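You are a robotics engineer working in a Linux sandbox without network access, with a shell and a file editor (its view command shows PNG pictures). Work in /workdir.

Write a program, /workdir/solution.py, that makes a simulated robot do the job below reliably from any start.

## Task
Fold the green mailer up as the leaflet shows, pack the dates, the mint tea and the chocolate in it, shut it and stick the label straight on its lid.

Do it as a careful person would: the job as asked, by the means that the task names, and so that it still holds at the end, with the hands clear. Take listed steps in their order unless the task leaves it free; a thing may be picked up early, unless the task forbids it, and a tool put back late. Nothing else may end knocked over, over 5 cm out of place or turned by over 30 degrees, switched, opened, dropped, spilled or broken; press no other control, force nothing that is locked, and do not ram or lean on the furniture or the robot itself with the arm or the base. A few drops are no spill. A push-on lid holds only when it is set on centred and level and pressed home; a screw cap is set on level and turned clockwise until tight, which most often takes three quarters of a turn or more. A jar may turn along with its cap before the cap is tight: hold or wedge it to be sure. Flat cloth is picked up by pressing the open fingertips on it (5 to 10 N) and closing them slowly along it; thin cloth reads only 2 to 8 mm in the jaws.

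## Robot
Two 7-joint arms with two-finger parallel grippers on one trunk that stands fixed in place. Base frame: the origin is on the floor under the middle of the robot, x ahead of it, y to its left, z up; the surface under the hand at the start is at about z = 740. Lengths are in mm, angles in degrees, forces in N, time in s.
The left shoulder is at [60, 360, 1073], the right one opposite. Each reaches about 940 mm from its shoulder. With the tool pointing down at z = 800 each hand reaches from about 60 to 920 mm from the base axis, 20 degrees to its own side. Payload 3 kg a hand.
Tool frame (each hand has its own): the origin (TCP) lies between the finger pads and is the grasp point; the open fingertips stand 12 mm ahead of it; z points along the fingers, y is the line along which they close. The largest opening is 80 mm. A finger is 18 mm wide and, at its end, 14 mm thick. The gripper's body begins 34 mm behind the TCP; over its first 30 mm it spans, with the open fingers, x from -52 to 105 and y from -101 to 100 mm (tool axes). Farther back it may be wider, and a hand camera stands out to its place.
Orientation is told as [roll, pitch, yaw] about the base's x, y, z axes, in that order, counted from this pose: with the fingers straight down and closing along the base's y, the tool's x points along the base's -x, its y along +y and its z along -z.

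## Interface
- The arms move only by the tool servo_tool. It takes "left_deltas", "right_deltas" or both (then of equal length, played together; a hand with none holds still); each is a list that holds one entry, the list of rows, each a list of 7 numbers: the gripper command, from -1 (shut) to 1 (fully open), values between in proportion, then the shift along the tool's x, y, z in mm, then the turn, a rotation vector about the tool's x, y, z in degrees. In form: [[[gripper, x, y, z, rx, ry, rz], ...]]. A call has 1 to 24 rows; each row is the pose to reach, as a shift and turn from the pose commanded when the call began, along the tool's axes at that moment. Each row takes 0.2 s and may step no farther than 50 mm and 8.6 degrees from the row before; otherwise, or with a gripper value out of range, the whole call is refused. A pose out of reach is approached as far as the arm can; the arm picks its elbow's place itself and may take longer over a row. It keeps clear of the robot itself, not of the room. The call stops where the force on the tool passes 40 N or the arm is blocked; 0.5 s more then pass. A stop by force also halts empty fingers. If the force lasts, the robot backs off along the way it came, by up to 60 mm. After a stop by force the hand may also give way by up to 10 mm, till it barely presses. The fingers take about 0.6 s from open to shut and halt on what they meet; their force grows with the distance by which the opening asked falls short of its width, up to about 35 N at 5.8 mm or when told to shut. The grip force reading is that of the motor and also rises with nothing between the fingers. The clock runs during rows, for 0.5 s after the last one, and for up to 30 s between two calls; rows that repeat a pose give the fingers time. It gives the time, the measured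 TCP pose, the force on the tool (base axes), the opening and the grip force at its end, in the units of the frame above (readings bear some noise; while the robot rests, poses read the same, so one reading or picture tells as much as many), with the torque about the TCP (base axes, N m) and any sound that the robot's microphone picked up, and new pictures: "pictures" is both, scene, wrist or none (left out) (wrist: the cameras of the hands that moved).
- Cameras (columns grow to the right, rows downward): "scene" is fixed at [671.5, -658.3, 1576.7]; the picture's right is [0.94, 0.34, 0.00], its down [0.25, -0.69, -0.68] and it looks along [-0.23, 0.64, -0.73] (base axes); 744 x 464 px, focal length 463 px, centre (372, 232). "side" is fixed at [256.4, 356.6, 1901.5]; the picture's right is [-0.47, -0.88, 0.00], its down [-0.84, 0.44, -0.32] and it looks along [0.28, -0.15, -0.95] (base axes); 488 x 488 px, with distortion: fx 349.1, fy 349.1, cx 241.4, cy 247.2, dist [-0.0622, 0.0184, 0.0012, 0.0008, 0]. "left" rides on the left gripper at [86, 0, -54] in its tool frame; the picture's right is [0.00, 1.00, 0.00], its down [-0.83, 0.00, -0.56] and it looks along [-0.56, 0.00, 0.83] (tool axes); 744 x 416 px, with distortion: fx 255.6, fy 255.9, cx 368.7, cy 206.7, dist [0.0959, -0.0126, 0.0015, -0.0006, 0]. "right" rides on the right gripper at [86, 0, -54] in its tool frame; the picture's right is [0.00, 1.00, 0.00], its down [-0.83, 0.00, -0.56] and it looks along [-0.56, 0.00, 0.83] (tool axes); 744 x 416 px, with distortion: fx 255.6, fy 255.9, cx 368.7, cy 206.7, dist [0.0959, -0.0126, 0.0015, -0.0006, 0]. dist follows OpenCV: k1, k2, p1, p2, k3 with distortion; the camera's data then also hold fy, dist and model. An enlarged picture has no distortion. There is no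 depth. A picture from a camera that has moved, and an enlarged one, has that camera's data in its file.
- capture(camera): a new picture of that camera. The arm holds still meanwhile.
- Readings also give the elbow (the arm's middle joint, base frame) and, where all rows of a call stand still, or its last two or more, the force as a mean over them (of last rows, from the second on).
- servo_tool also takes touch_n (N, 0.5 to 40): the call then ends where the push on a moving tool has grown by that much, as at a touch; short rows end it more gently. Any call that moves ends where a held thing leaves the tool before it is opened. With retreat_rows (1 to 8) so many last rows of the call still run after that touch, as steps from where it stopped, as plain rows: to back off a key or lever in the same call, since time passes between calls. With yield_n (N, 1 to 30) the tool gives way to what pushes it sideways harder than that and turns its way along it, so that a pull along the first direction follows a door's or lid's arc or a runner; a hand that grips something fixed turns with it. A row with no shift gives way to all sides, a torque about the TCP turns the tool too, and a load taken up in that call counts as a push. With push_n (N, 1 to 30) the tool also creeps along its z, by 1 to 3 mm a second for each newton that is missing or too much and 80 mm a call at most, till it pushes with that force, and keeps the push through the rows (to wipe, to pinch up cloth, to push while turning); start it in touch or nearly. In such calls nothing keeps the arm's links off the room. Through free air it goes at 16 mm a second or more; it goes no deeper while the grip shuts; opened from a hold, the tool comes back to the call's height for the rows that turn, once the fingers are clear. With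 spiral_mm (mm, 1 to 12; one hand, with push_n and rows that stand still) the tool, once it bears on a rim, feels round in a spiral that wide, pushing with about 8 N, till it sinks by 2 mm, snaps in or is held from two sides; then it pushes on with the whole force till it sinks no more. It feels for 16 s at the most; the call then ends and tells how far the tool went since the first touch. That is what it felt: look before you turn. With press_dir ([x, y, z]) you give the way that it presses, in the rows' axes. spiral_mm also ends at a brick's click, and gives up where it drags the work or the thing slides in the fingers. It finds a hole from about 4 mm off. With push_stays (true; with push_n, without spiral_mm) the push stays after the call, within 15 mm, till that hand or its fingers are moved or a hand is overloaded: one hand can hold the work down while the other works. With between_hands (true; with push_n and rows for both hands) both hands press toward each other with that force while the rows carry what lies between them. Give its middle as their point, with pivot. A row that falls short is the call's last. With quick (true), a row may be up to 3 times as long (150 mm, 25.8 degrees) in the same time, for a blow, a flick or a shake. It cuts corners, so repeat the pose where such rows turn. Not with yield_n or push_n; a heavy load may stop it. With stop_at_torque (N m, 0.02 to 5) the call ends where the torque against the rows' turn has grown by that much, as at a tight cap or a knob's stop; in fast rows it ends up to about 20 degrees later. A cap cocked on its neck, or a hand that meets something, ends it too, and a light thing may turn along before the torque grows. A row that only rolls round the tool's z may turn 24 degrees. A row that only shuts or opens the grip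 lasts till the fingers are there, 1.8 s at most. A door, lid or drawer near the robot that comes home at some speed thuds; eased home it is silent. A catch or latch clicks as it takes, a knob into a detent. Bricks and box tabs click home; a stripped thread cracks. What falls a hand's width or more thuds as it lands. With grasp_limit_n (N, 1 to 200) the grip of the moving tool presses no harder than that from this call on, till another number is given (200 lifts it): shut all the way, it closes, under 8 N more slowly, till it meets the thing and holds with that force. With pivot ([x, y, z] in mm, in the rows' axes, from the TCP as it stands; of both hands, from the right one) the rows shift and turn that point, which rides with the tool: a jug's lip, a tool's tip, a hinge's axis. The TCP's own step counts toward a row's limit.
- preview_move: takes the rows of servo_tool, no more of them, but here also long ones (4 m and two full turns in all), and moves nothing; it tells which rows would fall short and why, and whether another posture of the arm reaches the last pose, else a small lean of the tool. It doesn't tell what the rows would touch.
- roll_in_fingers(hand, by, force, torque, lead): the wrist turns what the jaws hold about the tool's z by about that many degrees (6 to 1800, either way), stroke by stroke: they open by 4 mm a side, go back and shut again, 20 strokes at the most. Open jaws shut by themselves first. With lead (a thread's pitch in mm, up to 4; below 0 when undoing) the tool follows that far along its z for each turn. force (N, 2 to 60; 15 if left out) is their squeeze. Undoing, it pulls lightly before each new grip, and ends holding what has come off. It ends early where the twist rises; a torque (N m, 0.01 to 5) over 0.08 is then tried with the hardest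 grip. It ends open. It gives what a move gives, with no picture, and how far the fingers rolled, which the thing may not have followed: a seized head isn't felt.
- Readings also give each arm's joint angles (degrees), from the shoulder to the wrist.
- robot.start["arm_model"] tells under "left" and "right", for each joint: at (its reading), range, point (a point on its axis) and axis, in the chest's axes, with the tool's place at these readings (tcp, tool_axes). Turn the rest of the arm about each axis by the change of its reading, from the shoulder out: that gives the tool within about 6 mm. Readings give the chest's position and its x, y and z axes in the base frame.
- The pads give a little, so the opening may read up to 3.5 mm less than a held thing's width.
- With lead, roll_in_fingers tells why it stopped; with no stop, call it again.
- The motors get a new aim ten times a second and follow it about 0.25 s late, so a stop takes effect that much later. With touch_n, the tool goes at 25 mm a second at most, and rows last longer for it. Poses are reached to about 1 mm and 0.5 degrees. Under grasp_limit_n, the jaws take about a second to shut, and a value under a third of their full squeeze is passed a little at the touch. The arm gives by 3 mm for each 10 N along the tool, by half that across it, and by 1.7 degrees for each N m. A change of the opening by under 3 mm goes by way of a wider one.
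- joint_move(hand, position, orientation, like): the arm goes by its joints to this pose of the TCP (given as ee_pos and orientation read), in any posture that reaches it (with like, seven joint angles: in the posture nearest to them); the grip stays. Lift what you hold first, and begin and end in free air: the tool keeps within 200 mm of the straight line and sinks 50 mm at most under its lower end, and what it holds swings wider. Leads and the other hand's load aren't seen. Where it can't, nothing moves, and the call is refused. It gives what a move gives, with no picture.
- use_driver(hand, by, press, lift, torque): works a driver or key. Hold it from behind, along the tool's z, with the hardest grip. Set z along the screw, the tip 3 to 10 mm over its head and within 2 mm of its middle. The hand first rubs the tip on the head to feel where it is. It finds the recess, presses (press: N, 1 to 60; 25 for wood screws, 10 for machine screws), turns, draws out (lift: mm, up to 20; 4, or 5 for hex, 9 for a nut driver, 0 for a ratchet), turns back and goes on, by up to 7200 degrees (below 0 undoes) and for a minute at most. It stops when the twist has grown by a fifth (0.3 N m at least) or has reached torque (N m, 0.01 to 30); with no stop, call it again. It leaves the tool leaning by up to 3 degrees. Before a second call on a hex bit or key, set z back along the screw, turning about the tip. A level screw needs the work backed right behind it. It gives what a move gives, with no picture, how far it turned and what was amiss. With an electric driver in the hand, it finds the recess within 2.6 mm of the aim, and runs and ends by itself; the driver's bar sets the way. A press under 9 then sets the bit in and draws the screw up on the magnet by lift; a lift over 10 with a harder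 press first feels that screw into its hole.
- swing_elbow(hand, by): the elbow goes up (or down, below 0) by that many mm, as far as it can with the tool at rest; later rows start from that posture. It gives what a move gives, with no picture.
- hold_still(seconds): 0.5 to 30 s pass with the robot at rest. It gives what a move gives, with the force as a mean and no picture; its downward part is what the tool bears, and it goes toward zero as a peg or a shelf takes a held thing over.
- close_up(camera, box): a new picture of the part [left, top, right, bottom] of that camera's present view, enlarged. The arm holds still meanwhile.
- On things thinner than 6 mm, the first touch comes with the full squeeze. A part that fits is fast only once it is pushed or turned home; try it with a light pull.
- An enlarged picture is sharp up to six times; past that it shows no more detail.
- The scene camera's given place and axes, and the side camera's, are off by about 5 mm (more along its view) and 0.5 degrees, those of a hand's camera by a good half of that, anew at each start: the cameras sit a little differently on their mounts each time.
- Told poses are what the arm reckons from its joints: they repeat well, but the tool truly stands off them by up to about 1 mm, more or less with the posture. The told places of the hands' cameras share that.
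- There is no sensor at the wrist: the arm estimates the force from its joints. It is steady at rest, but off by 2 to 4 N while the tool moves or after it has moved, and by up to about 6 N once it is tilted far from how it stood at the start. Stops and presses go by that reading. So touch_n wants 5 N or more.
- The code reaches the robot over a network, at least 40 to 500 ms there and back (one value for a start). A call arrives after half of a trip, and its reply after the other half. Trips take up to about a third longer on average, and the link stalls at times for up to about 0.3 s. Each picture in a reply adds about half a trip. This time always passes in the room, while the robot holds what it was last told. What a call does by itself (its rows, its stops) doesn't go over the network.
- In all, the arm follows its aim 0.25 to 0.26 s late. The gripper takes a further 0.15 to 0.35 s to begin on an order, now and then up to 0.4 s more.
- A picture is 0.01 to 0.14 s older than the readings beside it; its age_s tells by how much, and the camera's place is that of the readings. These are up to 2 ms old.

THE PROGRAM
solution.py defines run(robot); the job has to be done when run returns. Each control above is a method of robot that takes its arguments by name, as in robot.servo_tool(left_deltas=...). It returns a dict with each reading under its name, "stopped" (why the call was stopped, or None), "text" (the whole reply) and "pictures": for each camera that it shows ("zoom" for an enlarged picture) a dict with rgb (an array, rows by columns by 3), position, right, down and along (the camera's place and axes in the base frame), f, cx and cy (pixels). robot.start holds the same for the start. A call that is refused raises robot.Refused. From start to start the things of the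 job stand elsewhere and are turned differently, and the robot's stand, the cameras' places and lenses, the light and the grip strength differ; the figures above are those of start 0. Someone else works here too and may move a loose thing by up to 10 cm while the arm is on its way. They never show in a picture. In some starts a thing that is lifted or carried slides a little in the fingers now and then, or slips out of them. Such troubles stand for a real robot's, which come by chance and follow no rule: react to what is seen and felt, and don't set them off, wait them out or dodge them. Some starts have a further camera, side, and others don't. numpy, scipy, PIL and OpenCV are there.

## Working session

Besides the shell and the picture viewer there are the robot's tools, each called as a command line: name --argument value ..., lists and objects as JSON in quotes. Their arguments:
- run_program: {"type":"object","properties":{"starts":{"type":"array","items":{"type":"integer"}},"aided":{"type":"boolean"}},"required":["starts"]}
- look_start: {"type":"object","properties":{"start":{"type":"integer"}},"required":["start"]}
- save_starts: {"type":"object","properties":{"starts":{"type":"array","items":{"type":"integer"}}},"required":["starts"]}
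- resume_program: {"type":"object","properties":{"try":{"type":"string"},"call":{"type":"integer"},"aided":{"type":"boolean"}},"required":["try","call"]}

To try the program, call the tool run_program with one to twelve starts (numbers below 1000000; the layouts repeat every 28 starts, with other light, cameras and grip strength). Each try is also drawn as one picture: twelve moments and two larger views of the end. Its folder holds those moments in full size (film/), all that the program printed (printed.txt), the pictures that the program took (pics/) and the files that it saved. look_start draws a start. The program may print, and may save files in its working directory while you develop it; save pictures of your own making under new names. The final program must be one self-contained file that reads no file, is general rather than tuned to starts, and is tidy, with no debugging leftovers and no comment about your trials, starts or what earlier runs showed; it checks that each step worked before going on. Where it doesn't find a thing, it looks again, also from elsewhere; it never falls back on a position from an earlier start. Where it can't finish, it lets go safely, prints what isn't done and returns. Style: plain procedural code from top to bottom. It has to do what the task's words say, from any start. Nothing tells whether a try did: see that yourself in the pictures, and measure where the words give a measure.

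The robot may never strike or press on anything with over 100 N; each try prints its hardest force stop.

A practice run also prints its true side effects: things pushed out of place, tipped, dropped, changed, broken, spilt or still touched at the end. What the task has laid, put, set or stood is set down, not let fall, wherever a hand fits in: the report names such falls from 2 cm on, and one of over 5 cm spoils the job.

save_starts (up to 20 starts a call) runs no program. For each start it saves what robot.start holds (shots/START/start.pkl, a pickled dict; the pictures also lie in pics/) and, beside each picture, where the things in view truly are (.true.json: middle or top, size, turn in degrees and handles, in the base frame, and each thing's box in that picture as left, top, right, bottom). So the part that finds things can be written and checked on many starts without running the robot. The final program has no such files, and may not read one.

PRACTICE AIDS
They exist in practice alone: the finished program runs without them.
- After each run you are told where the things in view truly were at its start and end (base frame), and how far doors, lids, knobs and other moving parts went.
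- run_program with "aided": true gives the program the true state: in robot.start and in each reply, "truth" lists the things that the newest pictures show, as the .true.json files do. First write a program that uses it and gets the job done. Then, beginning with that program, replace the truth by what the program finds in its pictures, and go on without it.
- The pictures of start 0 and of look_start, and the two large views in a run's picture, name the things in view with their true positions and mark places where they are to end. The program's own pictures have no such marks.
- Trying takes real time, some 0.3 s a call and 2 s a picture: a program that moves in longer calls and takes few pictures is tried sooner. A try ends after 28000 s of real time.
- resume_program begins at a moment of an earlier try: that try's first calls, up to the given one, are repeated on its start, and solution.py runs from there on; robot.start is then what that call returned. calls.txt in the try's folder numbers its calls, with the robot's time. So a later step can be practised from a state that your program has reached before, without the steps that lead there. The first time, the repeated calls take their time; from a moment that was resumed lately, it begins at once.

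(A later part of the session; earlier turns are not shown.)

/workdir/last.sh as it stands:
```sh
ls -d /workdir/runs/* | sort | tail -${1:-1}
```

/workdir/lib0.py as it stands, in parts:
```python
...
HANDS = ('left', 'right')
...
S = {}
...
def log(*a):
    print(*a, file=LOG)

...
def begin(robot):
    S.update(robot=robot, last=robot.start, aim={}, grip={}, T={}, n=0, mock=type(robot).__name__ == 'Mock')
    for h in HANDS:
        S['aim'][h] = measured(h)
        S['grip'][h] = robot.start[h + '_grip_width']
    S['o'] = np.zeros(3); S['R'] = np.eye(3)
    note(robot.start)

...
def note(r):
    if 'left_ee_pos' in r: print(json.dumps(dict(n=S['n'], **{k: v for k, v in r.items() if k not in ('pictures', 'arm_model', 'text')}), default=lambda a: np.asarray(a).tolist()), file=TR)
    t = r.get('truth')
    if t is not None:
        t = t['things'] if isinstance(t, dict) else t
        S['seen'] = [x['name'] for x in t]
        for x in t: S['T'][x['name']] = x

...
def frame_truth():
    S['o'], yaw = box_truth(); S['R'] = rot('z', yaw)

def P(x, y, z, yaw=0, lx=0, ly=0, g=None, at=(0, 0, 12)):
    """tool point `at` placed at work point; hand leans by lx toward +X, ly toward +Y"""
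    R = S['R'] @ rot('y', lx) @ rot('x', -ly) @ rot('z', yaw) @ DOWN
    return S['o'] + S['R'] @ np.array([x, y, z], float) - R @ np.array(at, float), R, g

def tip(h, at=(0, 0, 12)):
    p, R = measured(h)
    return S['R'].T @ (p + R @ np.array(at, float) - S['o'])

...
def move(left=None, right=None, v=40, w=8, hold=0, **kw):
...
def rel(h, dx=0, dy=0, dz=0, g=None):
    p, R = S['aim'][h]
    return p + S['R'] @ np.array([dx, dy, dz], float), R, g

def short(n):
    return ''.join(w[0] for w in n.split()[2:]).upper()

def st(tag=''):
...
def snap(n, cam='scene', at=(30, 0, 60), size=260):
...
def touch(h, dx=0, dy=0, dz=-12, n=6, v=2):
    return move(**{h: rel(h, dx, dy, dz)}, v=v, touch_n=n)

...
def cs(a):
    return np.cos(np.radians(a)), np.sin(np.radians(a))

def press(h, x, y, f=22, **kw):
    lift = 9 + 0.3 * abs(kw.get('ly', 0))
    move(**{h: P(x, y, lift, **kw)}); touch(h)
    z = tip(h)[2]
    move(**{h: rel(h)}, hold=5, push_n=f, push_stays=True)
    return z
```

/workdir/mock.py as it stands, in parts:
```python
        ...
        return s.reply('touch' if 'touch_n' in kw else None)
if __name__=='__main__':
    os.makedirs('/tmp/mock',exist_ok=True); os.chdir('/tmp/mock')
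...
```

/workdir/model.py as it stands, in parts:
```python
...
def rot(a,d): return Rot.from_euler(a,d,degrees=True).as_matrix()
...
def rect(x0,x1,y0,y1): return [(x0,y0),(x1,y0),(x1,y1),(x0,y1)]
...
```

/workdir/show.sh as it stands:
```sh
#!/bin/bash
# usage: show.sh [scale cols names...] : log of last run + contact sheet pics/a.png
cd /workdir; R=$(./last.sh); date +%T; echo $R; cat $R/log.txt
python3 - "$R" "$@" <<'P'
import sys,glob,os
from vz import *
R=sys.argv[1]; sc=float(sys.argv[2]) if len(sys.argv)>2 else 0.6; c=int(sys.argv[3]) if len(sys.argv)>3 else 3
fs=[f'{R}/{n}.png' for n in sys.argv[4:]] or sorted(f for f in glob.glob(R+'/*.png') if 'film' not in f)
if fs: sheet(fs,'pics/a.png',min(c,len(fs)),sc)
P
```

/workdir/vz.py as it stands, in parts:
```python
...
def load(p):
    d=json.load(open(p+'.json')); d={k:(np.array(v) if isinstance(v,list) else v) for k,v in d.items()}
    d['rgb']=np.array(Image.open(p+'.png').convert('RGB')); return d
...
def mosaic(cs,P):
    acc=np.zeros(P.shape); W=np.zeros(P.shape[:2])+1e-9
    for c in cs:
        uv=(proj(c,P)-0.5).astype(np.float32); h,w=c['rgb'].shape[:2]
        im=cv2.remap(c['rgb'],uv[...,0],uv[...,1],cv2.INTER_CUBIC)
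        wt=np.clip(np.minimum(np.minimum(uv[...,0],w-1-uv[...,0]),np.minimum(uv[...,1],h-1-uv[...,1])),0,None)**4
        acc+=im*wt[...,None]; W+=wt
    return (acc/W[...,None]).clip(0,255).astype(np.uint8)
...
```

```bash
cd /workdir
cat vz.py | head -40; python3 - <<'E'
import json,glob
T={}
for f in glob.glob(f'/workdir/shots/*/pics/*.true.json'):
    for t in json.load(open(f))['things']:
        if 'mailer' not in t['name']: T[t['name']]=t
for t in T.values(): print(t)
E
```

```text
import numpy as np, json, cv2
from PIL import Image
def load(p):
    d=json.load(open(p+'.json')); d={k:(np.array(v) if isinstance(v,list) else v) for k,v in d.items()}
    d['rgb']=np.array(Image.open(p+'.png').convert('RGB')); return d
def proj(c,P):
    Q=(np.asarray(P,float)-c['position'])@np.array([c['right'],c['down'],c['along']]).T
    z=np.maximum(Q[...,2],1e-3); x=Q[...,0]/z; y=Q[...,1]/z
    if 'dist' in c:
        k1,k2,p1,p2,k3=c['dist']; r=x*x+y*y; r=np.minimum(r,4); s=1+k1*r+k2*r*r
        x,y=x*s+2*p1*x*y+p2*(r+2*x*x),y*s+p1*(r+2*y*y)+2*p2*x*y
    return np.stack([c['f']*x+c['cx'],c.get('fy',c['f'])*y+c['cy']],-1)
def mosaic(cs,P):
    acc=np.zeros(P.shape); W=np.zeros(P.shape[:2])+1e-9
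    for c in cs:
        uv=(proj(c,P)-0.5).astype(np.float32); h,w=c['rgb'].shape[:2]
        im=cv2.remap(c['rgb'],uv[...,0],uv[...,1],cv2.INTER_CUBIC)
        wt=np.clip(np.minimum(np.minimum(uv[...,0],w-1-uv[...,0]),np.minimum(uv[...,1],h-1-uv[...,1])),0,None)**4
        acc+=im*wt[...,None]; W+=wt
    return (acc/W[...,None]).clip(0,255).astype(np.uint8)
def sheet(files,out,cols=2,scale=1):
    ims=[Image.open(f).convert('RGB') for f in files]
    ims=[i.resize((int(i.width*scale),int(i.height*scale)),Image.LANCZOS) for i in ims]
    w=max(i.width for i in ims); h=max(i.height for i in ims)
    W=Image.new('RGB',(w*cols,h*((len(ims)+cols-1)//cols)))
    from PIL import ImageDraw
    for k,i in enumerate(ims):
        ImageDraw.Draw(i).text((3,3),files[k].split('/')[-1][:-4],fill=(255,0,0))
        W.paste(i,(w*(k%cols),h*(k//cols)))
    W.save(out)
{'name': 'dates', 'centre': [588.0, 315.0, 757.0], 'size': [120.0, 45.0, 16.0], 'yaw': -164.0, 'tilt': 0, 'foot_top_z': [749.0, 765.0], 'box': [314, 220, 366, 284]}
{'name': 'mint tea', 'centre': [565.0, 397.0, 757.0], 'size': [110.0, 46.0, 16.0], 'yaw': -164.0, 'tilt': 0, 'foot_top_z': [749.0, 765.0], 'box': [369, 210, 413, 272]}
{'name': 'chocolate', 'centre': [541.0, 478.0, 757.0], 'size': [120.0, 42.0, 16.0], 'yaw': -164.0, 'tilt': 0, 'foot_top_z': [749.0, 765.0], 'box': [425, 194, 465, 264]}
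{'name': 'label', 'centre': [448.0, -333.0, 815.0], 'size': [70.0, 70.0, 0.0], 'yaw': -82.0, 'tilt': 0, 'foot_top_z': [815.0, 816.0]}
{'name': 'beige work board', 'centre': [621.0, 391.0, 744.0], 'size': [140.0, 250.0, 9.0], 'yaw': 74.0, 'tilt': 0, 'foot_top_z': [740.0, 749.0], 'box': [368, 40, 532, 230]}
{'name': 'leaflet', 'centre': [822.0, 291.0, 873.0], 'size': [420.0, 193.0, 265.0], 'yaw': -75.0, 'tilt': 0, 'foot_top_z': [740.0, 1005.0], 'box': [221, 127, 743, 437]}
{'name': 'label feeder', 'centre': [651.0, -371.0, 777.0], 'size': [120.0, 118.0, 75.0], 'yaw': -120.0, 'tilt': 0, 'foot_top_z': [740.0, 815.0], 'box': [-36, 143, -25, 189]}
```

```bash
cd /workdir && cat > lay.py <<'E'
import json,glob,pickle
from vz import *
import model
def truth(i):
    T={}
    for f in glob.glob(f'/workdir/shots/{i}/pics/*.true.json'):
        for t in json.load(open(f))['things']: T[t['name']]=t
    return T
if __name__=='__main__':
    k=4.2; xs=np.arange(1050,220,-k); ys=np.arange(640,-600,-k)
    G=np.stack(np.broadcast_arrays(xs[:,None],ys[None,:],745.),-1)
    px=lambda p:(int((640-p[1])/k),int((1050-p[0])/k))
    ims=[]
    for i in range(28):
        s=pickle.load(open(f'shots/{i}/start.pkl','rb')); c={a:np.array(b) if isinstance(b,list) else b for a,b in s['pictures']['scene'].items()}
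        im=mosaic([c],G).copy(); T=truth(i)
        if 'label' in T:
            t=T['label']; R=model.rot('z',t['yaw']+90)[:2,:2]
            for poly in (model.rect(-35,35,-35,35),model.rect(-11,107,-60,60)):
                cv2.polylines(im,[np.array([px(R@p+t['centre'][:2]) for p in poly])],True,(255,0,0),1)
        for x in (400,500,600,700,800): cv2.circle(im,px((x,0)),2,(255,255,0),-1)
        cv2.putText(im,str(i),(3,16),0,0.6,(255,255,0),2); ims.append(im)
    ims+=[ims[0]*0]*2
    Image.fromarray(np.vstack([np.hstack(ims[r*6:r*6+6]) for r in range(5)])).save('pics/lay.png')
E
python3 lay.py
```

```text
(no output)
```

View /workdir/pics/lay.png

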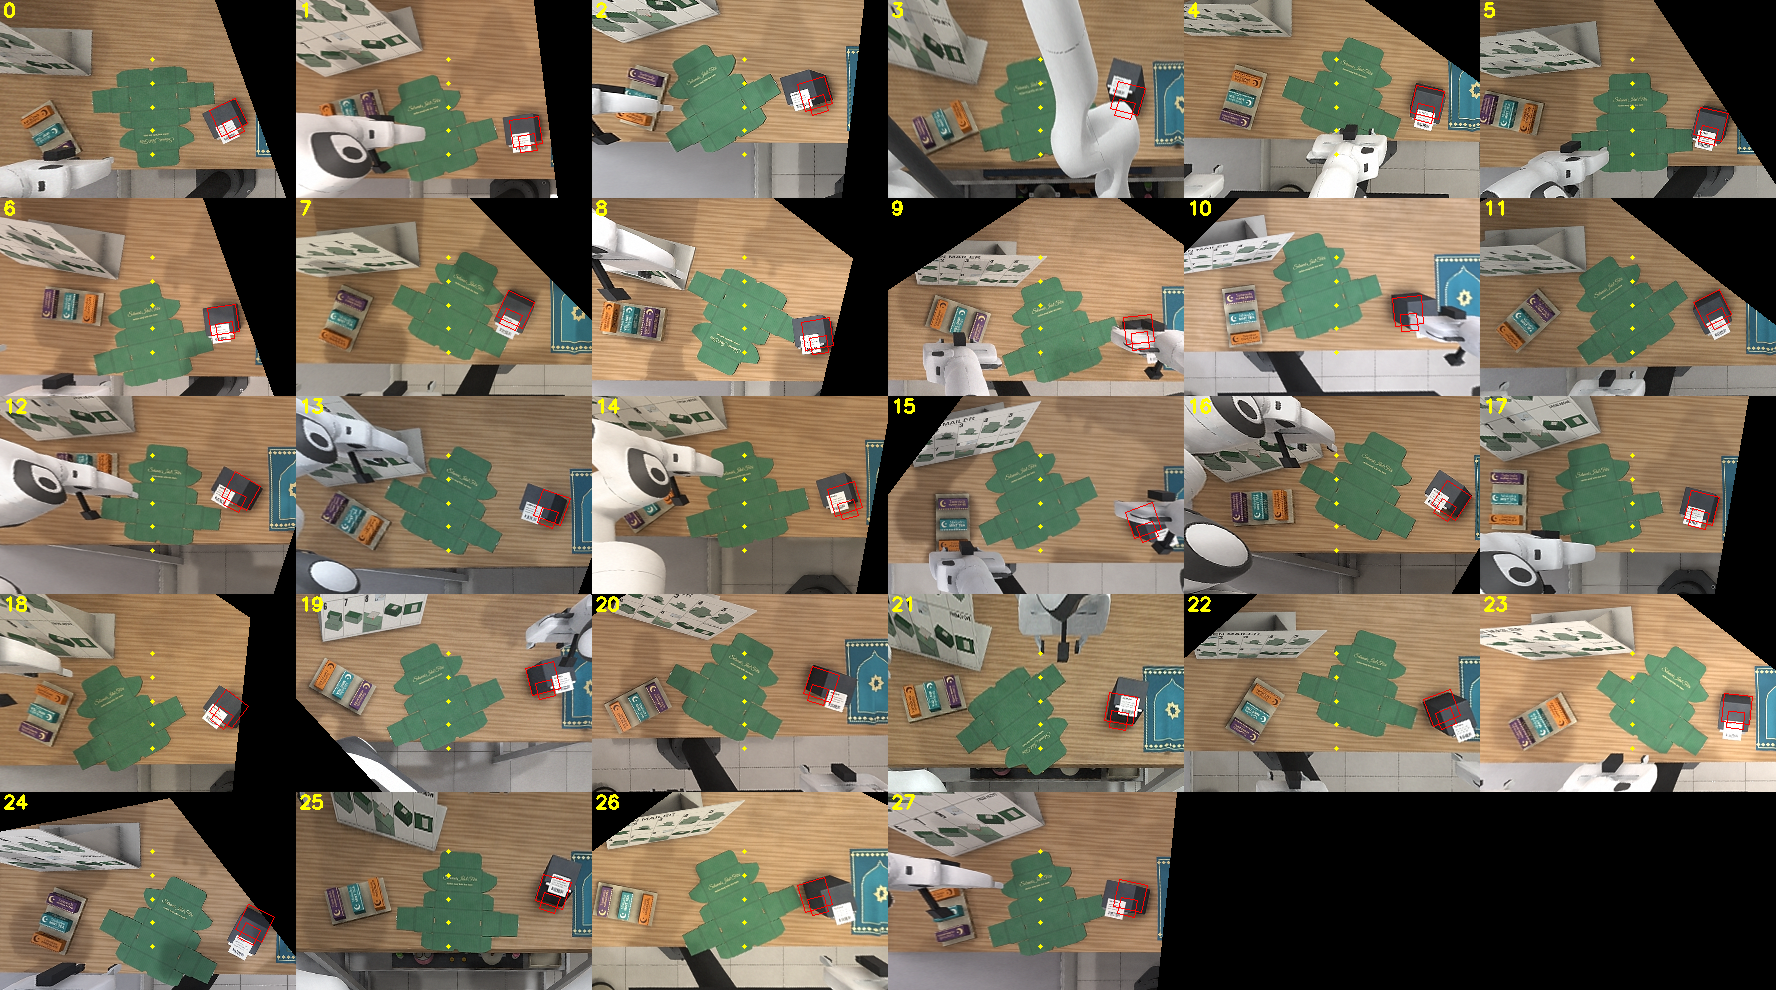

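```bash
cd /workdir && sed -i "s/if k not in ('pictures', 'arm_model', 'text')/if k not in ('pictures', 'arm_model', 'text', 'n')/" lib0.py && cat >> lib0.py <<'E'

SIDE = {'left': 1, 'right': -1}
def both(f, **kw):
    return move(left=f('left', 1), right=f('right', -1), **kw)
def chain(a, phi, d):
    p = np.array([103, 1.5]) + 73 * np.array(cs(a)) + 7 * np.array(cs(a + phi / 2))
    c, s = cs(a + phi)
    return p + d * np.array([c, s]) + 1.5 * np.array([s, -c])
def allang():
    if S['mock']: return
    for cam in ('scene', 'left', 'right'):
        r = S['robot'].capture(camera=cam); S['n'] += 1; note(r)
    log('   all:', ' '.join(f"{short(n)}={t['now']:.0f}" for n, t in sorted(S['T'].items()) if 'now' in t))
E
cat > exp/e10.py <<'E'
def run(robot):
    begin(robot); frame_truth()
    both(lambda h,s:[P(-60,s*230,200,-s*90,g=0),P(-82,s*135,8,-s*90,g=0)],v=50,w=8.5)
    dz={}
    for h in HANDS:
        touch(h); dz[h]=tip(h)[2]-3; move(**{h:rel(h,dz=5)})
    log(dz)
    for X in (-82,82):
        def E(h,s,u,z): return P(X,s*u,z+dz[h],-s*90,at=(-8.8,0,12))
        both(lambda h,s:[E(h,s,152,60),E(h,s,152,8)])
        both(lambda h,s:[E(h,s,150,0.6),E(h,s,139,0.6)],v=2); st('pre')
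        both(lambda h,s:[E(h,s,100+r*cs(a)[0],0.6+r*cs(a)[1]) for a,r in ((10,39),(20,39),(40,39),(60,38),(90,33),(120,35),(145,36))],v=5); st('ear145')
        both(lambda h,s:[E(h,s,66,12)],v=5); st('ear')
        both(lambda h,s:[E(h,s,80,32),E(h,s,112,40),E(h,s,125,62)],v=10); st('rest'); frame_truth()
    snap('a')
    kw=dict(yaw=90,g=0,at=(0,-15,12)); Y=-35; z0=dz['right']+0.6
    move(left=[P(60,260,120,-90,g=80),P(25,260,120,-180),P(25,137,70,-180)],right=[P(-130,Y,70,**kw)])
    press('left',25,137,f=20,yaw=-180); st('press'); frame_truth()
    r=64
    move(right=[P(-129,Y,8,lx=2,**kw)])
    move(right=[P(-128,Y,z0,lx=2,**kw),P(-51.3-r,Y,z0,lx=2,**kw)],v=2); st('pre')
    move(right=[P(-51.3-r*cs(a)[0],Y,z0+r*cs(a)[1]-max(0,a-60)/5,lx=2,**kw) for a in (5,10,20,30,40,50,60,70,80,90)],v=7); st('fw')
    move(right=[P(-115,Y,50,**kw),P(-120,Y,100,**kw)],v=10); st('fw rest')
    kw=dict(yaw=90,g=0,at=(0,15,12))
    move(left=[P(25,137,110,-180),P(-18,260,120,-180),P(-18,260,120,0),P(-18,137,100,0)],right=[P(-120,-150,120,**kw),P(296,-100,100,**kw),P(296,Y,20,**kw)])
    frame_truth(); press('left',-16,137,f=20,yaw=0); st('press'); frame_truth()
    r=233
    move(right=[P(296,Y,8,lx=-2,**kw)])
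    move(right=[P(295,Y,z0,lx=-2,**kw),P(51.3+r,Y,z0,lx=-2,**kw)],v=2); st('pre')
    for aa in ((2,5,10,20,30),(40,50,60),(70,80,90,100)):
        move(right=[P(51.3+r*cs(a)[0],Y,z0+r*cs(a)[1]-max(0,a-55)/3,lx=-2,**kw) for a in aa],v=10); st('bw')
    snap('b')
    move(right=[P(51.3+r*cs(a)[0]+e,Y,r*cs(a)[1]-12,**kw) for a,e in ((80,0),(60,4),(45,15),(35,30))],v=15); st('bw rest')
    move(left=[rel('left',dz=110),P(-20,300,120,0)],right=[P(260,-300,200,90),P(-20,-300,200,0,g=80)],v=50); frame_truth(); allang(); snap('c')
    def F(h,s,u,z,ly=-2,g=80): return P(-18,s*u,z+dz[h],0,ly=s*ly,g=g,at=(0,-s*55,12))
    both(lambda h,s:[F(h,s,259,60),F(h,s,259,8)])
    both(lambda h,s:[F(h,s,258,.6),F(h,s,248.5,.6)],v=2); st('pre')
    for way in (((0,8,66,-2),(2,20,66,-2),(5,40,66,0)),((8,60,64,3),(10,75,58,5),(10,90,55,8)),((25,90,55,10),(40,90,55,12),(55,90,55,14)),((70,90,55,15),(88,90,55,15))):
        both(lambda h,s:[F(h,s,*chain(a,p,d),l) for a,p,d,l in way],v=6); st(f'side{way[-1]}')
    snap('d')
    def G(h,s,z,g,u=100): return P(-18,s*u,z,0,ly=s*15,g=g)
    for z,g in ((55,76),(42,60),(36,40),(34,20),(34,0)):
        both(lambda h,s:G(h,s,z,g),v=4,hold=2); st(f'g{g}')
    snap('e')
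    both(lambda h,s:G(h,s,34,40),hold=3); st('open')
    both(lambda h,s:G(h,s,130,40,130),v=15); st('up'); allang(); snap('f')
E
cat lib0.py exp/e10.py > solution.py; python3 mock.py 25
```

```text
41 line [203, 155]  arms(30.2, 'body', 'body', 10)
42 line [207, 155]  arms(30.7, 'body', 'body', 0)
43 line [207, 155]  arms(32.2, 'body', 'body', 0)
44 line [207, 155]  arms(32.2, 'body', 'body', 0)
45 line [207, 155]  arms(32.2, 'body', 'body', 0)
46 line [207, 155]  arms(32.2, 'body', 'body', 0)
47 line [209, 155]  arms(32.2, 'body', 'body', 0)
calls 48 time 129
```

run_program --starts '[25]' --aided true

```text
start 25: the program ran to its end; ended at 137 s after 60 calls; force stops 2, the hardest at 40 N; side effects: none; picture: runs/021_start25/film.png
truly, at the start (base frame, mm): green mailer middle [501.0, -42.0, 741.0], turned -93.0 degrees; dates middle [560.0, 454.0, 757.0], turned 14.0 degrees; green mailer inside top [505.0, -42.0, 743.0], turned -93.0 degrees; mint tea middle [581.0, 372.0, 757.0], turned 14.0 degrees; chocolate middle [601.0, 289.0, 757.0], turned 14.0 degrees; label middle [585.0, -425.0, 815.0], turned -108.0 degrees; green mailer right lid wing middle [668.0, -171.0, 741.0], turned to 0.0 degrees (shut 90.0, open 0.0); green mailer lid middle [676.0, -52.0, 741.0], turned to -0.0 degrees (shut 90.0, open 0.0); green mailer back wall middle [590.0, -47.0, 741.0], turned to -0.0 degrees (shut 90.0, open 0.0); green mailer right back ear middle [581.0, -170.0, 741.0], turned to 0.0 degrees (shut 90.0, open 0.0); green mailer tuck flap middle [758.0, -57.0, 741.0], turned to -0.0 degrees (shut 90.0, open 0.0); beige work board middle [581.0, 372.0, 744.0], turned 14.0 degrees; green mailer right outer wall middle [493.0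, -182.0, 741.0], turned to -0.0 degrees (shut 90.0, open 0.0); green mailer right wall top middle [491.0, -222.0, 741.0], turned to 0.0 degrees (shut 90.0, open 0.0); green mailer left lid wing middle [682.0, 66.0, 741.0], turned to 0.0 degrees (shut 90.0, open 0.0); green mailer left back ear middle [595.0, 75.0, 741.0], turned to 0.0 degrees (shut 90.0, open 0.0)
truly, at the end (base frame, mm): green mailer middle [502.0, -11.0, 742.0], turned -100.0 degrees; dates middle [566.0, 479.0, 757.0], turned 14.0 degrees; green mailer inside top [506.0, -11.0, 743.0], turned -100.0 degrees; mint tea middle [588.0, 398.0, 757.0], turned 14.0 degrees; chocolate middle [607.0, 314.0, 757.0], turned 14.0 degrees; label middle [585.0, -425.0, 815.0], turned -108.0 degrees; green mailer left front ear middle [454.0, 106.0, 780.0], turned to 71.9 degrees (shut 90.0, open 0.0); green mailer right front ear middle [417.0, -108.0, 779.0], turned to 64.3 degrees (shut 90.0, open 0.0); green mailer left outer wall middle [526.0, 127.0, 742.0], turned to 0.1 degrees (shut 90.0, open 0.0); green mailer right outer wall middle [478.0, -149.0, 742.0], turned to -0.0 degrees (shut 90.0, open 0.0); green mailer left wall top middle [532.0, 166.0, 742.0], turned to 0.0 degrees (shut 90.0, open 0.0); green mailer right wall top middle [472.0, -188.0, 743.0], turned to 16.0 degrees (shut 90.0, open 0.0); green mailer right back ear middle [569.0, -129.0, 764.0], turned to 75.6 degrees (shut 90.0, open 0.0); green mailer left inner wall middle [539.0, 205.0, 742.0], turned to -0.0 degrees (shut 90.0, open 0.0); green mailer right inner wall middle [465.0, -224.0, 754.0], turned to 1.8 degrees (shut 90.0, open 0.0); green mailer left back ear middle [604.0, 74.0, 764.0], turned to 88.1 degrees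 (shut 90.0, open 0.0)
truly, parts that move: green mailer right lid wing turns from 90 (shut) to 0 (open) degrees: 0 at the start, 0 to 0.5 on the way, 0.5 at the end; green mailer lid turns from 90 (shut) to 0 (open) degrees: -0 at the start, -0 to -0 on the way, 0 at the end; green mailer back wall turns from 90 (shut) to 0 (open) degrees: -0 at the start, -0 to -0 on the way, -0 at the end; green mailer right back ear turns from 90 (shut) to 0 (open) degrees: 0 at the start, 0 to 149.4 on the way, 75.6 at the end; green mailer tuck flap turns from 90 (shut) to 0 (open) degrees: -0 at the start, -0 to -0 on the way, -0 at the end; green mailer right outer wall turns from 90 (shut) to 0 (open) degrees: -0 at the start, -0 to 7.8 on the way, -0 at the end; green mailer right wall top turns from 90 (shut) to 0 (open) degrees: 0 at the start, 0 to 16 on the way, 16 at the end; green mailer left lid wing turns from 90 (shut) to 0 (open) degrees: 0 at the start, 0 to 1.4 on the way, 1.3 at the end
```

```bash
cd /workdir && ./show.sh 0.7 3
```

```text
11:59:31
/workdir/runs/021_start25
{'left': np.float64(0.6000365540533035), 'right': np.float64(0.10001827704058952)}
[7] pre t=13 L[-81.1,155.6,1.5] F[0,21,5] g0 R[-81.7,-155.8,0.7] F[0,-22,3] g0 box[1,0,2] y-93 t0 
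[8] ear145 t=18 L[-81.4,78.9,22.6] F[-1,1,1] g0 R[-81.5,-79.8,21.1] F[-1,-1,2] g0 box[-1,21,1] y-96 t0 LFE=156 RFE=108
[9] ear t=20 L[-81.0,74.4,13.1] F[0,0,1] g0 R[-81.2,-74.7,13.0] F[0,-2,4] g0 box[0,24,2] y-96 t0 LFE=168 RFE=124
[10] rest t=22 L[-81.1,134.3,62.4] F[0,-1,0] g0 R[-81.6,-134.5,61.4] F[1,0,0] g0 box[-10,33,2] y-100 t0 LFE=88 RFE=64
[12] pre t=27 L[83.2,155.7,1.4] F[-4,16,1] g0 R[83.9,-155.9,0.3] F[1,-18,3] g0 box[1,0,2] y-100 t0 
[13] ear145 t=33 L[82.5,79.6,22.4] F[1,0,2] g0 R[83.1,-79.9,21.5] F[1,-2,1] g0 box[3,15,2] y-98 t0 LBE=157 RBE=123
[14] ear t=34 L[82.9,74.7,12.8] F[1,1,2] g0 R[82.5,-74.9,12.7] F[0,-1,3] g0 box[3,15,2] y-98 t0 LBE=169 RBE=149
[15] rest t=37 L[82.8,133.5,63.0] F[0,-1,1] g0 R[82.6,-133.7,62.1] F[0,0,0] g0 box[4,15,2] y-98 t0 LBE=88 RBE=76
[20] press t=47 L[26.1,137.0,3.7] F[-7,1,20] g80 R[-144.7,-35.2,69.6] F[0,0,-1] g0 box[1,0,1] y-98 t0 LBE=88 LFE=88 RFE=64
[22] pre t=51 L[27.2,137.1,3.6] F[-2,3,19] g80 R[-133.1,-36.4,0.4] F[-8,-5,2] g0 box[4,0,1] y-97 t0 LBE=88 LFE=88 RFE=64
[23] fw t=56 L[28.6,136.8,3.5] F[1,3,20] g80 R[-66.0,-34.5,60.7] F[-4,0,3] g0 box[7,-1,1] y-96 t0 FW=83 LBE=88 LFE=88 LLW=1 RFE=64
[24] fw rest t=59 L[28.6,136.7,3.5] F[1,3,20] g80 R[-134.6,-35.4,99.5] F[1,0,-1] g0 box[7,-1,1] y-96 t0 FW=40 LBE=88 LFE=88 LLW=1 RFE=64
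   ! 27 stopped in row 3 (left hand): the force on the tool passed its limit at 40 N (the readings are from after the stop); the commanded pose is now the measured one
[29] press t=74 L[-16.8,136.2,3.4] F[-5,3,20] g79 R[303.4,-44.2,20.4] F[0,-1,-1] g0 box[0,-1,1] y-96 t0 FW=40 LBE=88 LFE=88
   ! 31 right hand out of reach, approached as far as the arm can: row 1 (row 1: the arm is stretched; short by 4.0 mm and 0.0 degrees)
[31] pre t=76 L[-16.7,137.0,3.4] F[-5,2,20] g79 R[309.4,-35.7,10.3] F[-1,-1,0] g0 box[0,0,1] y-96 t0 FW=40 LBE=88 LFE=88
[32] bw t=81 L[-16.6,137.0,3.4] F[-4,3,20] g79 R[277.6,-36.2,126.5] F[0,0,0] g0 box[0,0,1] y-96 t0 FW=40 LBE=88 LFE=88
[33] bw t=84 L[-16.4,137.1,3.6] F[-4,2,19] g79 R[191.2,-37.1,209.3] F[0,0,-1] g0 box[0,0,1] y-96 t0 FW=40 LBE=88 LFE=88 LLW=1
[34] bw t=89 L[-16.3,137.1,3.6] F[-4,2,19] g79 R[34.7,-36.9,223.1] F[0,0,-1] g0 box[0,0,1] y-96 t0 FW=40 LBE=88 LFE=88 LLW=1 RBE=76 RFE=64
[36] bw rest t=95 L[-16.2,137.0,3.6] F[-3,2,19] g79 R[297.2,-35.7,131.3] F[0,0,-1] g0 box[1,0,1] y-96 t0 FW=40 LBE=88 LFE=88 LLW=1
   all: BW=-0 FW=40 LBE=88 LFE=88 LIW=0 LLW=1 LOW=0 LWT=-0 L=0 RBE=76 RFE=64 RIW=-0 RLW=0 ROW=0 RWT=-0 TF=-0
   ! 42 stopped in row 6 (left hand): the force on the tool passed its limit at 40 N (the readings are from after the stop); the commanded pose is now the measured one
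[43] pre t=108 L[-17.5,307.0,7.6] F[-1,9,12] g80 R[-19.1,-306.8,3.8] F[0,-7,-1] g78 box[1,1,1] y-96 t0 LFE=88 RBE=76 RFE=64
[44] side(5, 40, 66, 0) t=111 L[-18.8,283.9,57.6] F[2,0,-2] g80 R[-19.2,-285.9,57.6] F[1,-4,0] g79 box[1,6,1] y-96 t0 LBE=88 LFE=88 RFE=64 RIW=15 ROW=8 RWT=15
[45] side(10, 90, 55, 8) t=115 L[-18.7,224.9,67.6] F[0,2,0] g80 R[-18.7,-226.3,67.7] F[-1,1,-1] g80 box[1,5,1] y-96 t0 LBE=88 LFE=88 RBE=76 RFE=64 RIW=2 RWT=16
[46] side(55, 90, 55, 14) t=118 L[-18.6,152.6,89.3] F[0,1,0] g80 R[-19.6,-153.9,88.8] F[-1,-1,0] g80 box[1,5,1] y-96 t0 LBE=88 LFE=88 RBE=76 RFE=64 RIW=2 RWT=16
[47] side(88, 90, 55, 15) t=121 L[-19.0,98.4,70.1] F[0,2,0] g80 R[-19.1,-99.7,69.5] F[1,0,-1] g80 box[1,5,1] y-96 t0 FW=40 LBE=88 LFE=88 RBE=76 RFE=64 RIW=2 RWT=16
[49] g76 t=124 L[-18.4,99.5,56.3] F[1,-1,0] g76 R[-19.1,-101.1,55.9] F[0,1,-1] g76 box[1,5,1] y-96 t0 FW=40 LBE=88 LFE=88 RBE=76 RFE=64 RIW=2 RWT=16
[50] g60 t=126 L[-18.6,99.3,42.6] F[0,-1,1] g60 R[-19.3,-101.2,43.0] F[0,0,-1] g60 box[1,5,1] y-96 t0 FW=40 LBE=88 LFE=88 RBE=76 RFE=64 RIW=2 RWT=16
[51] g40 t=127 L[-18.6,99.4,36.6] F[0,-1,0] g40 R[-19.0,-101.4,36.8] F[0,0,-1] g40 box[1,5,1] y-96 t0 FW=40 LBE=88 LFE=88 RBE=76 RFE=64 RIW=2 RWT=16
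[52] g20 t=129 L[-18.5,99.5,35.0] F[0,-1,0] g20 R[-19.2,-101.1,35.0] F[0,0,-1] g20 box[1,5,1] y-96 t0 FW=39 LBE=88 LFE=88 RBE=76 RFE=64 RIW=2 RWT=16
[53] g0 t=130 L[-18.5,99.5,34.9] F[0,-1,0] g2 R[-19.2,-101.1,35.0] F[0,0,-1] g0 box[-4,-14,2] y-100 t0 FW=37 LBE=88 LFE=72 RBE=76 RFE=64 RWT=16
[55] open t=133 L[-18.5,99.5,34.9] F[1,-1,0] g40 R[-19.2,-101.0,35.1] F[0,-1,-1] g40 box[-4,-14,2] y-100 t0 FW=37 LBE=88 LFE=72 RBE=76 RFE=64 RWT=16
[56] up t=135 L[-18.9,130.6,130.1] F[1,0,1] g40 R[-19.4,-130.9,130.5] F[0,0,-1] g40 box[-4,-14,2] y-100 t0 LBE=88 LFE=72 RBE=76 RFE=64 RIW=2 RWT=16
   all: BW=-0 FW=37 LBE=88 LFE=72 LIW=-0 LLW=1 LOW=0 LWT=0 L=0 RBE=76 RFE=64 RIW=2 RLW=0 ROW=-0 RWT=16 TF=-0
```

View /workdir/pics/a.png

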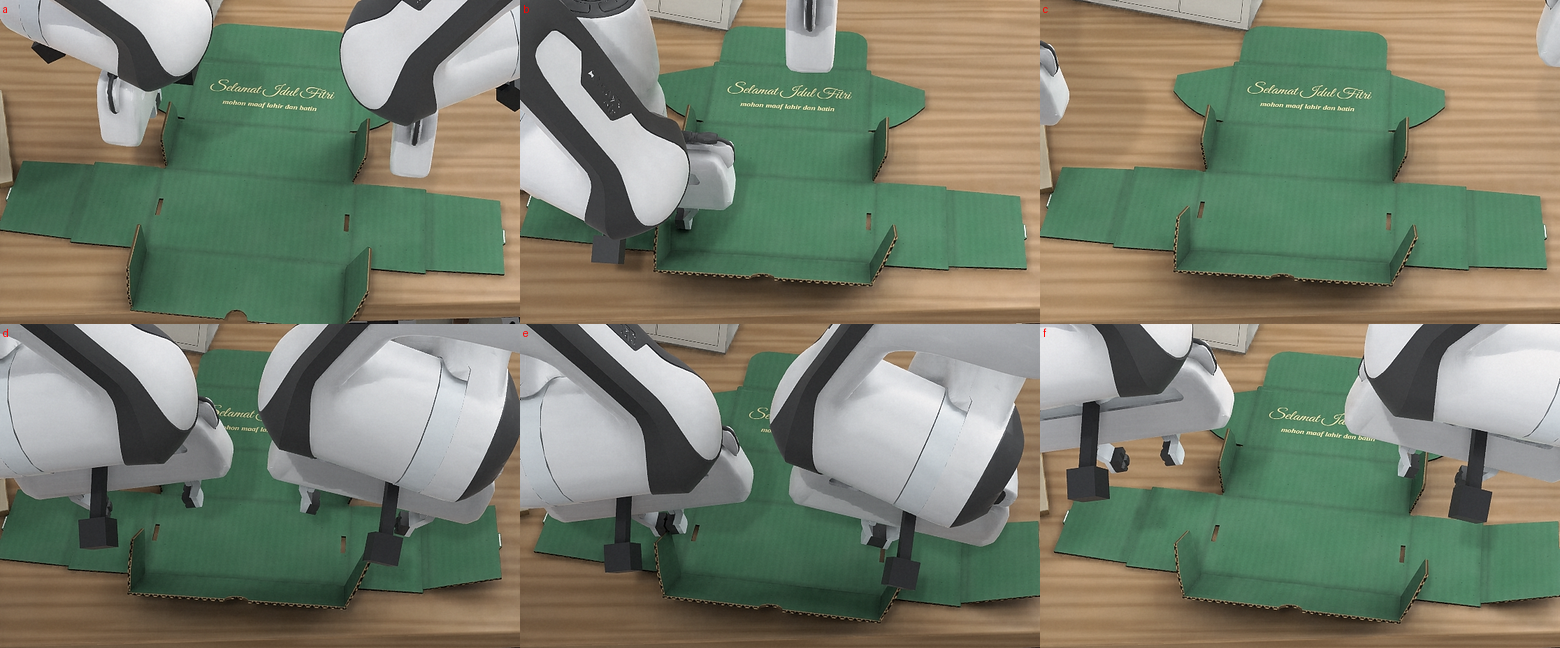

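```bash
cd /workdir
cat > exp/e11.py <<'E'
def run(robot):
    begin(robot); frame_truth(); h='right'; s=-1
    move(right=[P(260,-250,200,90),P(-20,-300,200,0,g=80)],v=50)
    def F(u,z,ly=-2,g=80): return P(-18,s*u,z,0,ly=s*ly,g=g,at=(0,-s*55,12))
    move(right=[F(259,60),F(259,10)])
    move(right=[F(258,.7),F(247,.7)],v=2); st('pre')
    for way in (((0,8,65,-2),(2,20,65,-2),(5,40,65,0)),((8,60,64,3),(10,75,58,5),(10,90,55,5)),((25,90,55,5),(40,90,55,5),(55,90,55,5)),((70,90,55,5),(88,90,55,5))):
        move(right=[F(*chain(a,p,d),l) for a,p,d,l in way],v=6); st(f'side{way[-1]}')
    snap('a')
    def G(z,g,u=100,l=5): return P(-18,s*u,z,0,ly=s*l,g=g)
    for z,g in ((65,80),(55,76),(42,60),(36,40),(34,20),(34,0)):
        move(right=G(z,g),v=4,hold=2); st(f'g{g}')
    snap('b')
    move(right=G(34,40),hold=3); st('open')
    move(right=G(130,40),v=15); st('up'); allang(); snap('c'); snap('d','right'); frame_truth()
    kw=dict(yaw=90,g=0,at=(0,-15,12)); Y=-40
    move(left=[rel('left',dz=100),P(15,160,100,0)],right=[P(-120,-200,130,**kw)])
    press('left',15,160,f=20,yaw=0)
    move(right=[P(-120,Y,100,**kw),P(-120,Y,38,**kw)])
    for a in (60,75,85,90,95):
        move(right=P(-52.8-62*cs(a)[0],Y,min(58,62*cs(a)[1]),**kw),v=4); st(f'fw{a}')
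    move(right=[P(-115,Y,50,**kw),P(-120,Y,100,**kw)],v=10); st('fw rest'); allang(); snap('e')
E
cat lib0.py exp/e11.py > solution.py; python3 mock.py 021:36
```

```text
calls 26 time 58
```

resume_program --try "021_start25" --call 36 --aided true

```text
start 25: the program ran to its end; ended at 158 s after 38 calls; force stops 2, the hardest at 40 N; side effects: parcel left side is still touched; parcel left inner is still touched; picture: runs/022_start25/film.png
truly, at the start (base frame, mm): green mailer middle [501.0, -42.0, 741.0], turned -93.0 degrees; dates middle [560.0, 454.0, 757.0], turned 14.0 degrees; green mailer inside top [505.0, -42.0, 743.0], turned -93.0 degrees; mint tea middle [581.0, 372.0, 757.0], turned 14.0 degrees; chocolate middle [601.0, 289.0, 757.0], turned 14.0 degrees; label middle [585.0, -425.0, 815.0], turned -108.0 degrees; green mailer right lid wing middle [668.0, -171.0, 741.0], turned to 0.0 degrees (shut 90.0, open 0.0); green mailer lid middle [676.0, -52.0, 741.0], turned to -0.0 degrees (shut 90.0, open 0.0); green mailer back wall middle [590.0, -47.0, 741.0], turned to -0.0 degrees (shut 90.0, open 0.0); green mailer right back ear middle [581.0, -170.0, 741.0], turned to 0.0 degrees (shut 90.0, open 0.0); green mailer tuck flap middle [758.0, -57.0, 741.0], turned to -0.0 degrees (shut 90.0, open 0.0); beige work board middle [581.0, 372.0, 744.0], turned 14.0 degrees; green mailer right outer wall middle [493.0, -182.0, 741.0], turned to -0.0 degrees (shut 90.0, open 0.0); green mailer right wall top middle [491.0, -222.0, 741.0], turned to 0.0 degrees (shut 90.0, open 0.0); green mailer left lid wing middle [682.0, 66.0, 741.0], turned to 0.0 degrees (shut 90.0, open 0.0); green mailer left back ear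 middle [595.0, 75.0, 741.0], turned to 0.0 degrees (shut 90.0, open 0.0)
truly, at the end (base frame, mm): green mailer middle [511.0, 3.0, 741.0], turned -96.0 degrees; dates middle [565.0, 476.0, 757.0], turned 14.0 degrees; green mailer inside top [515.0, 3.0, 743.0], turned -96.0 degrees; mint tea middle [586.0, 393.0, 757.0], turned 14.0 degrees; chocolate middle [606.0, 311.0, 757.0], turned 14.0 degrees; label middle [585.0, -425.0, 815.0], turned -108.0 degrees; green mailer left wall top middle [529.0, 182.0, 741.0], turned to -0.1 degrees (shut 90.0, open 0.0); green mailer left outer wall middle [525.0, 142.0, 741.0], turned to -0.0 degrees (shut 90.0, open 0.0); green mailer left inner wall middle [533.0, 221.0, 741.0], turned to 0.2 degrees (shut 90.0, open 0.0); green mailer left back ear middle [607.0, 94.0, 764.0], turned to 88.2 degrees (shut 90.0, open 0.0); green mailer left front ear middle [463.0, 109.0, 783.0], turned to 88.0 degrees (shut 90.0, open 0.0); green mailer front wall middle [435.0, 11.0, 768.0], turned to 46.8 degrees (shut 90.0, open 0.0); green mailer right front ear middle [440.0, -100.0, 781.0], turned to 63.9 degrees (shut 90.0, open 0.0); green mailer left lid wing middle [696.0, 104.0, 742.0], turned to 1.2 degrees (shut 90.0, open 0.0); green mailer back wall middle [599.0, -6.0, 742.0], turned to 0.0 degrees (shut 90.0, open 0.0); green mailer right outer wall middle [497.0, -136.0, 742.0], turned to 0.1 degrees (shut 90.0, open 0.0)
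truly, parts that move: green mailer right lid wing turns from 90 (shut) to 0 (open) degrees: 0 at the start, 0 to 0.5 on the way, 0.5 at the end; green mailer lid turns from 90 (shut) to 0 (open) degrees: -0 at the start, -0 to -0 on the way, 0 at the end; green mailer back wall turns from 90 (shut) to 0 (open) degrees: -0 at the start, -0 to -0 on the way, 0 at the end; green mailer right back ear turns from 90 (shut) to 0 (open) degrees: 0 at the start, 0 to 149.4 on the way, 75.8 at the end; green mailer tuck flap turns from 90 (shut) to 0 (open) degrees: -0 at the start, -0 to -0 on the way, -0 at the end; green mailer right outer wall turns from 90 (shut) to 0 (open) degrees: -0 at the start, -0 to 0.1 on the way, 0.1 at the end; green mailer right wall top turns from 90 (shut) to 0 (open) degrees: 0 at the start, -1.5 to 14.3 on the way, -1.4 at the end; green mailer left lid wing turns from 90 (shut) to 0 (open) degrees: 0 at the start, 0 to 1.4 on the way, 1.2 at the end
```

```bash
cd /workdir && ./show.sh 0.7 3
```

```text
12:03:33
/workdir/runs/022_start25
[3] pre t=104 L[-17.0,137.1,3.5] F[-3,1,21] g79 R[-19.2,-306.9,1.6] F[-1,-15,4] g77 box[0,0,1] y-96 t0 FW=40 LBE=88 LFE=88
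[4] side(5, 40, 65, 0) t=107 L[-16.4,137.8,3.4] F[-4,4,21] g80 R[-19.0,-283.7,54.8] F[1,-4,2] g79 box[1,1,1] y-96 t0 FW=40 LBE=88 LFE=88 RIW=34 RWT=14
[5] side(10, 90, 55, 5) t=111 L[-16.3,137.7,3.4] F[-2,2,21] g80 R[-19.0,-225.2,68.6] F[0,0,-1] g80 box[1,1,1] y-96 t0 FW=40 LBE=88 LFE=88 RFE=64 RIW=28 RWT=-2
[6] side(55, 90, 55, 5) t=114 L[-16.3,137.7,3.4] F[-2,2,20] g80 R[-19.0,-153.8,94.5] F[-1,0,-1] g80 box[1,1,1] y-96 t0 LBE=88 LFE=88 RBE=76 RFE=64 RIW=28 RWT=-2
[7] side(88, 90, 55, 5) t=117 L[-16.3,137.7,3.4] F[-2,2,21] g80 R[-19.2,-100.2,76.7] F[0,0,-1] g80 box[1,1,1] y-96 t0 FW=40 LBE=88 LFE=88 RBE=76 RFE=64 RWT=-2
[10] g80 t=120 L[-16.3,137.7,3.4] F[-2,2,21] g80 R[-18.8,-99.9,63.5] F[-1,0,0] g80 box[1,1,1] y-96 t0 FW=40 LBE=88 LFE=88 RBE=76 RFE=64 RWT=-2
[11] g76 t=122 L[-16.3,137.7,3.4] F[-2,3,20] g80 R[-19.1,-99.5,53.8] F[0,0,0] g76 box[1,1,1] y-96 t0 FW=40 LBE=88 LFE=88 RBE=76 RFE=64 RWT=-2
[12] g60 t=124 L[-16.3,137.6,3.4] F[-2,3,20] g80 R[-18.7,-99.5,40.3] F[0,0,-1] g60 box[1,1,1] y-96 t0 FW=40 LBE=88 LFE=88 RBE=76 RFE=64 RWT=-2
[13] g40 t=125 L[-16.3,137.6,3.4] F[-2,2,20] g80 R[-18.8,-99.0,34.7] F[0,0,-1] g40 box[1,1,1] y-96 t0 FW=40 LBE=88 LFE=88 RBE=76 RFE=64 RWT=-2
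[14] g20 t=127 L[-16.3,137.6,3.4] F[-2,2,21] g80 R[-19.1,-99.0,32.8] F[-1,0,-1] g20 box[1,1,1] y-96 t0 FW=40 LBE=88 LFE=88 RBE=76 RFE=64 RWT=-2
[15] g0 t=128 L[-16.3,137.6,3.4] F[-2,2,20] g80 R[-18.5,-99.1,32.8] F[-1,0,-1] g0 box[1,1,1] y-96 t0 FW=40 LBE=88 LFE=88 RBE=76 RFE=64 RWT=-2
[17] open t=131 L[-16.2,137.6,3.4] F[-2,2,20] g80 R[-18.8,-99.1,33.0] F[-1,0,-1] g40 box[1,1,1] y-96 t0 FW=40 LBE=88 LFE=88 RBE=76 RFE=64 RWT=-2
[18] up t=133 L[-16.2,137.6,3.4] F[-1,3,20] g80 R[-19.2,-99.9,128.0] F[-1,0,-1] g40 box[1,1,1] y-96 t0 FW=40 LBE=88 LFE=88 RBE=76 RFE=64 RWT=-2
   all: BW=-0 FW=40 LBE=88 LFE=88 LIW=0 LLW=1 LOW=-0 LWT=-0 L=0 RBE=76 RFE=64 RIW=28 ROW=0 RWT=-2 TF=-0
   ! 25 stopped in row 3 (left hand): the force on the tool passed its limit at 40 N (the readings are from after the stop); the commanded pose is now the measured one
[29] fw60 t=148 L[15.7,159.8,3.5] F[-4,0,20] g79 R[-99.5,-38.1,54.6] F[-5,0,3] g0 box[2,-1,1] y-96 t0 FW=60 LBE=88 LFE=88 LLW=1 RFE=64
[30] fw75 t=150 L[15.8,159.8,3.5] F[-4,0,19] g79 R[-84.3,-38.1,57.9] F[-3,2,1] g0 box[2,-1,1] y-96 t0 FW=73 LBE=88 LFE=88 LLW=1 RFE=64
[31] fw85 t=151 L[15.8,159.8,3.5] F[-4,0,20] g79 R[-74.1,-38.3,58.0] F[-3,1,1] g0 box[2,-1,1] y-96 t0 FW=82 LBE=88 LFE=88 LLW=1 RFE=64 RWT=-1
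[32] fw90 t=152 L[15.8,159.8,3.5] F[-4,0,21] g79 R[-68.1,-38.4,57.5] F[-3,1,2] g0 box[2,-1,1] y-96 t0 FW=86 LBE=88 LFE=88 LLW=1 RFE=64 RWT=-1
[33] fw95 t=153 L[15.9,159.7,3.5] F[-3,0,19] g79 R[-63.8,-38.6,57.7] F[-6,1,3] g0 box[2,-1,1] y-96 t0 FW=90 LBE=88 LFE=88 LLW=1 RFE=64 RWT=-1
[34] fw rest t=157 L[15.9,159.7,3.5] F[-3,0,20] g79 R[-135.4,-39.1,98.6] F[-1,0,-1] g0 box[2,-1,1] y-96 t0 FW=47 LBE=88 LFE=88 LLW=1 RFE=64
   all: BW=0 FW=47 LBE=88 LFE=88 LIW=0 LLW=1 LOW=-0 LWT=-0 L=0 RBE=76 RFE=64 RIW=28 ROW=0 RWT=-1 TF=-0
```

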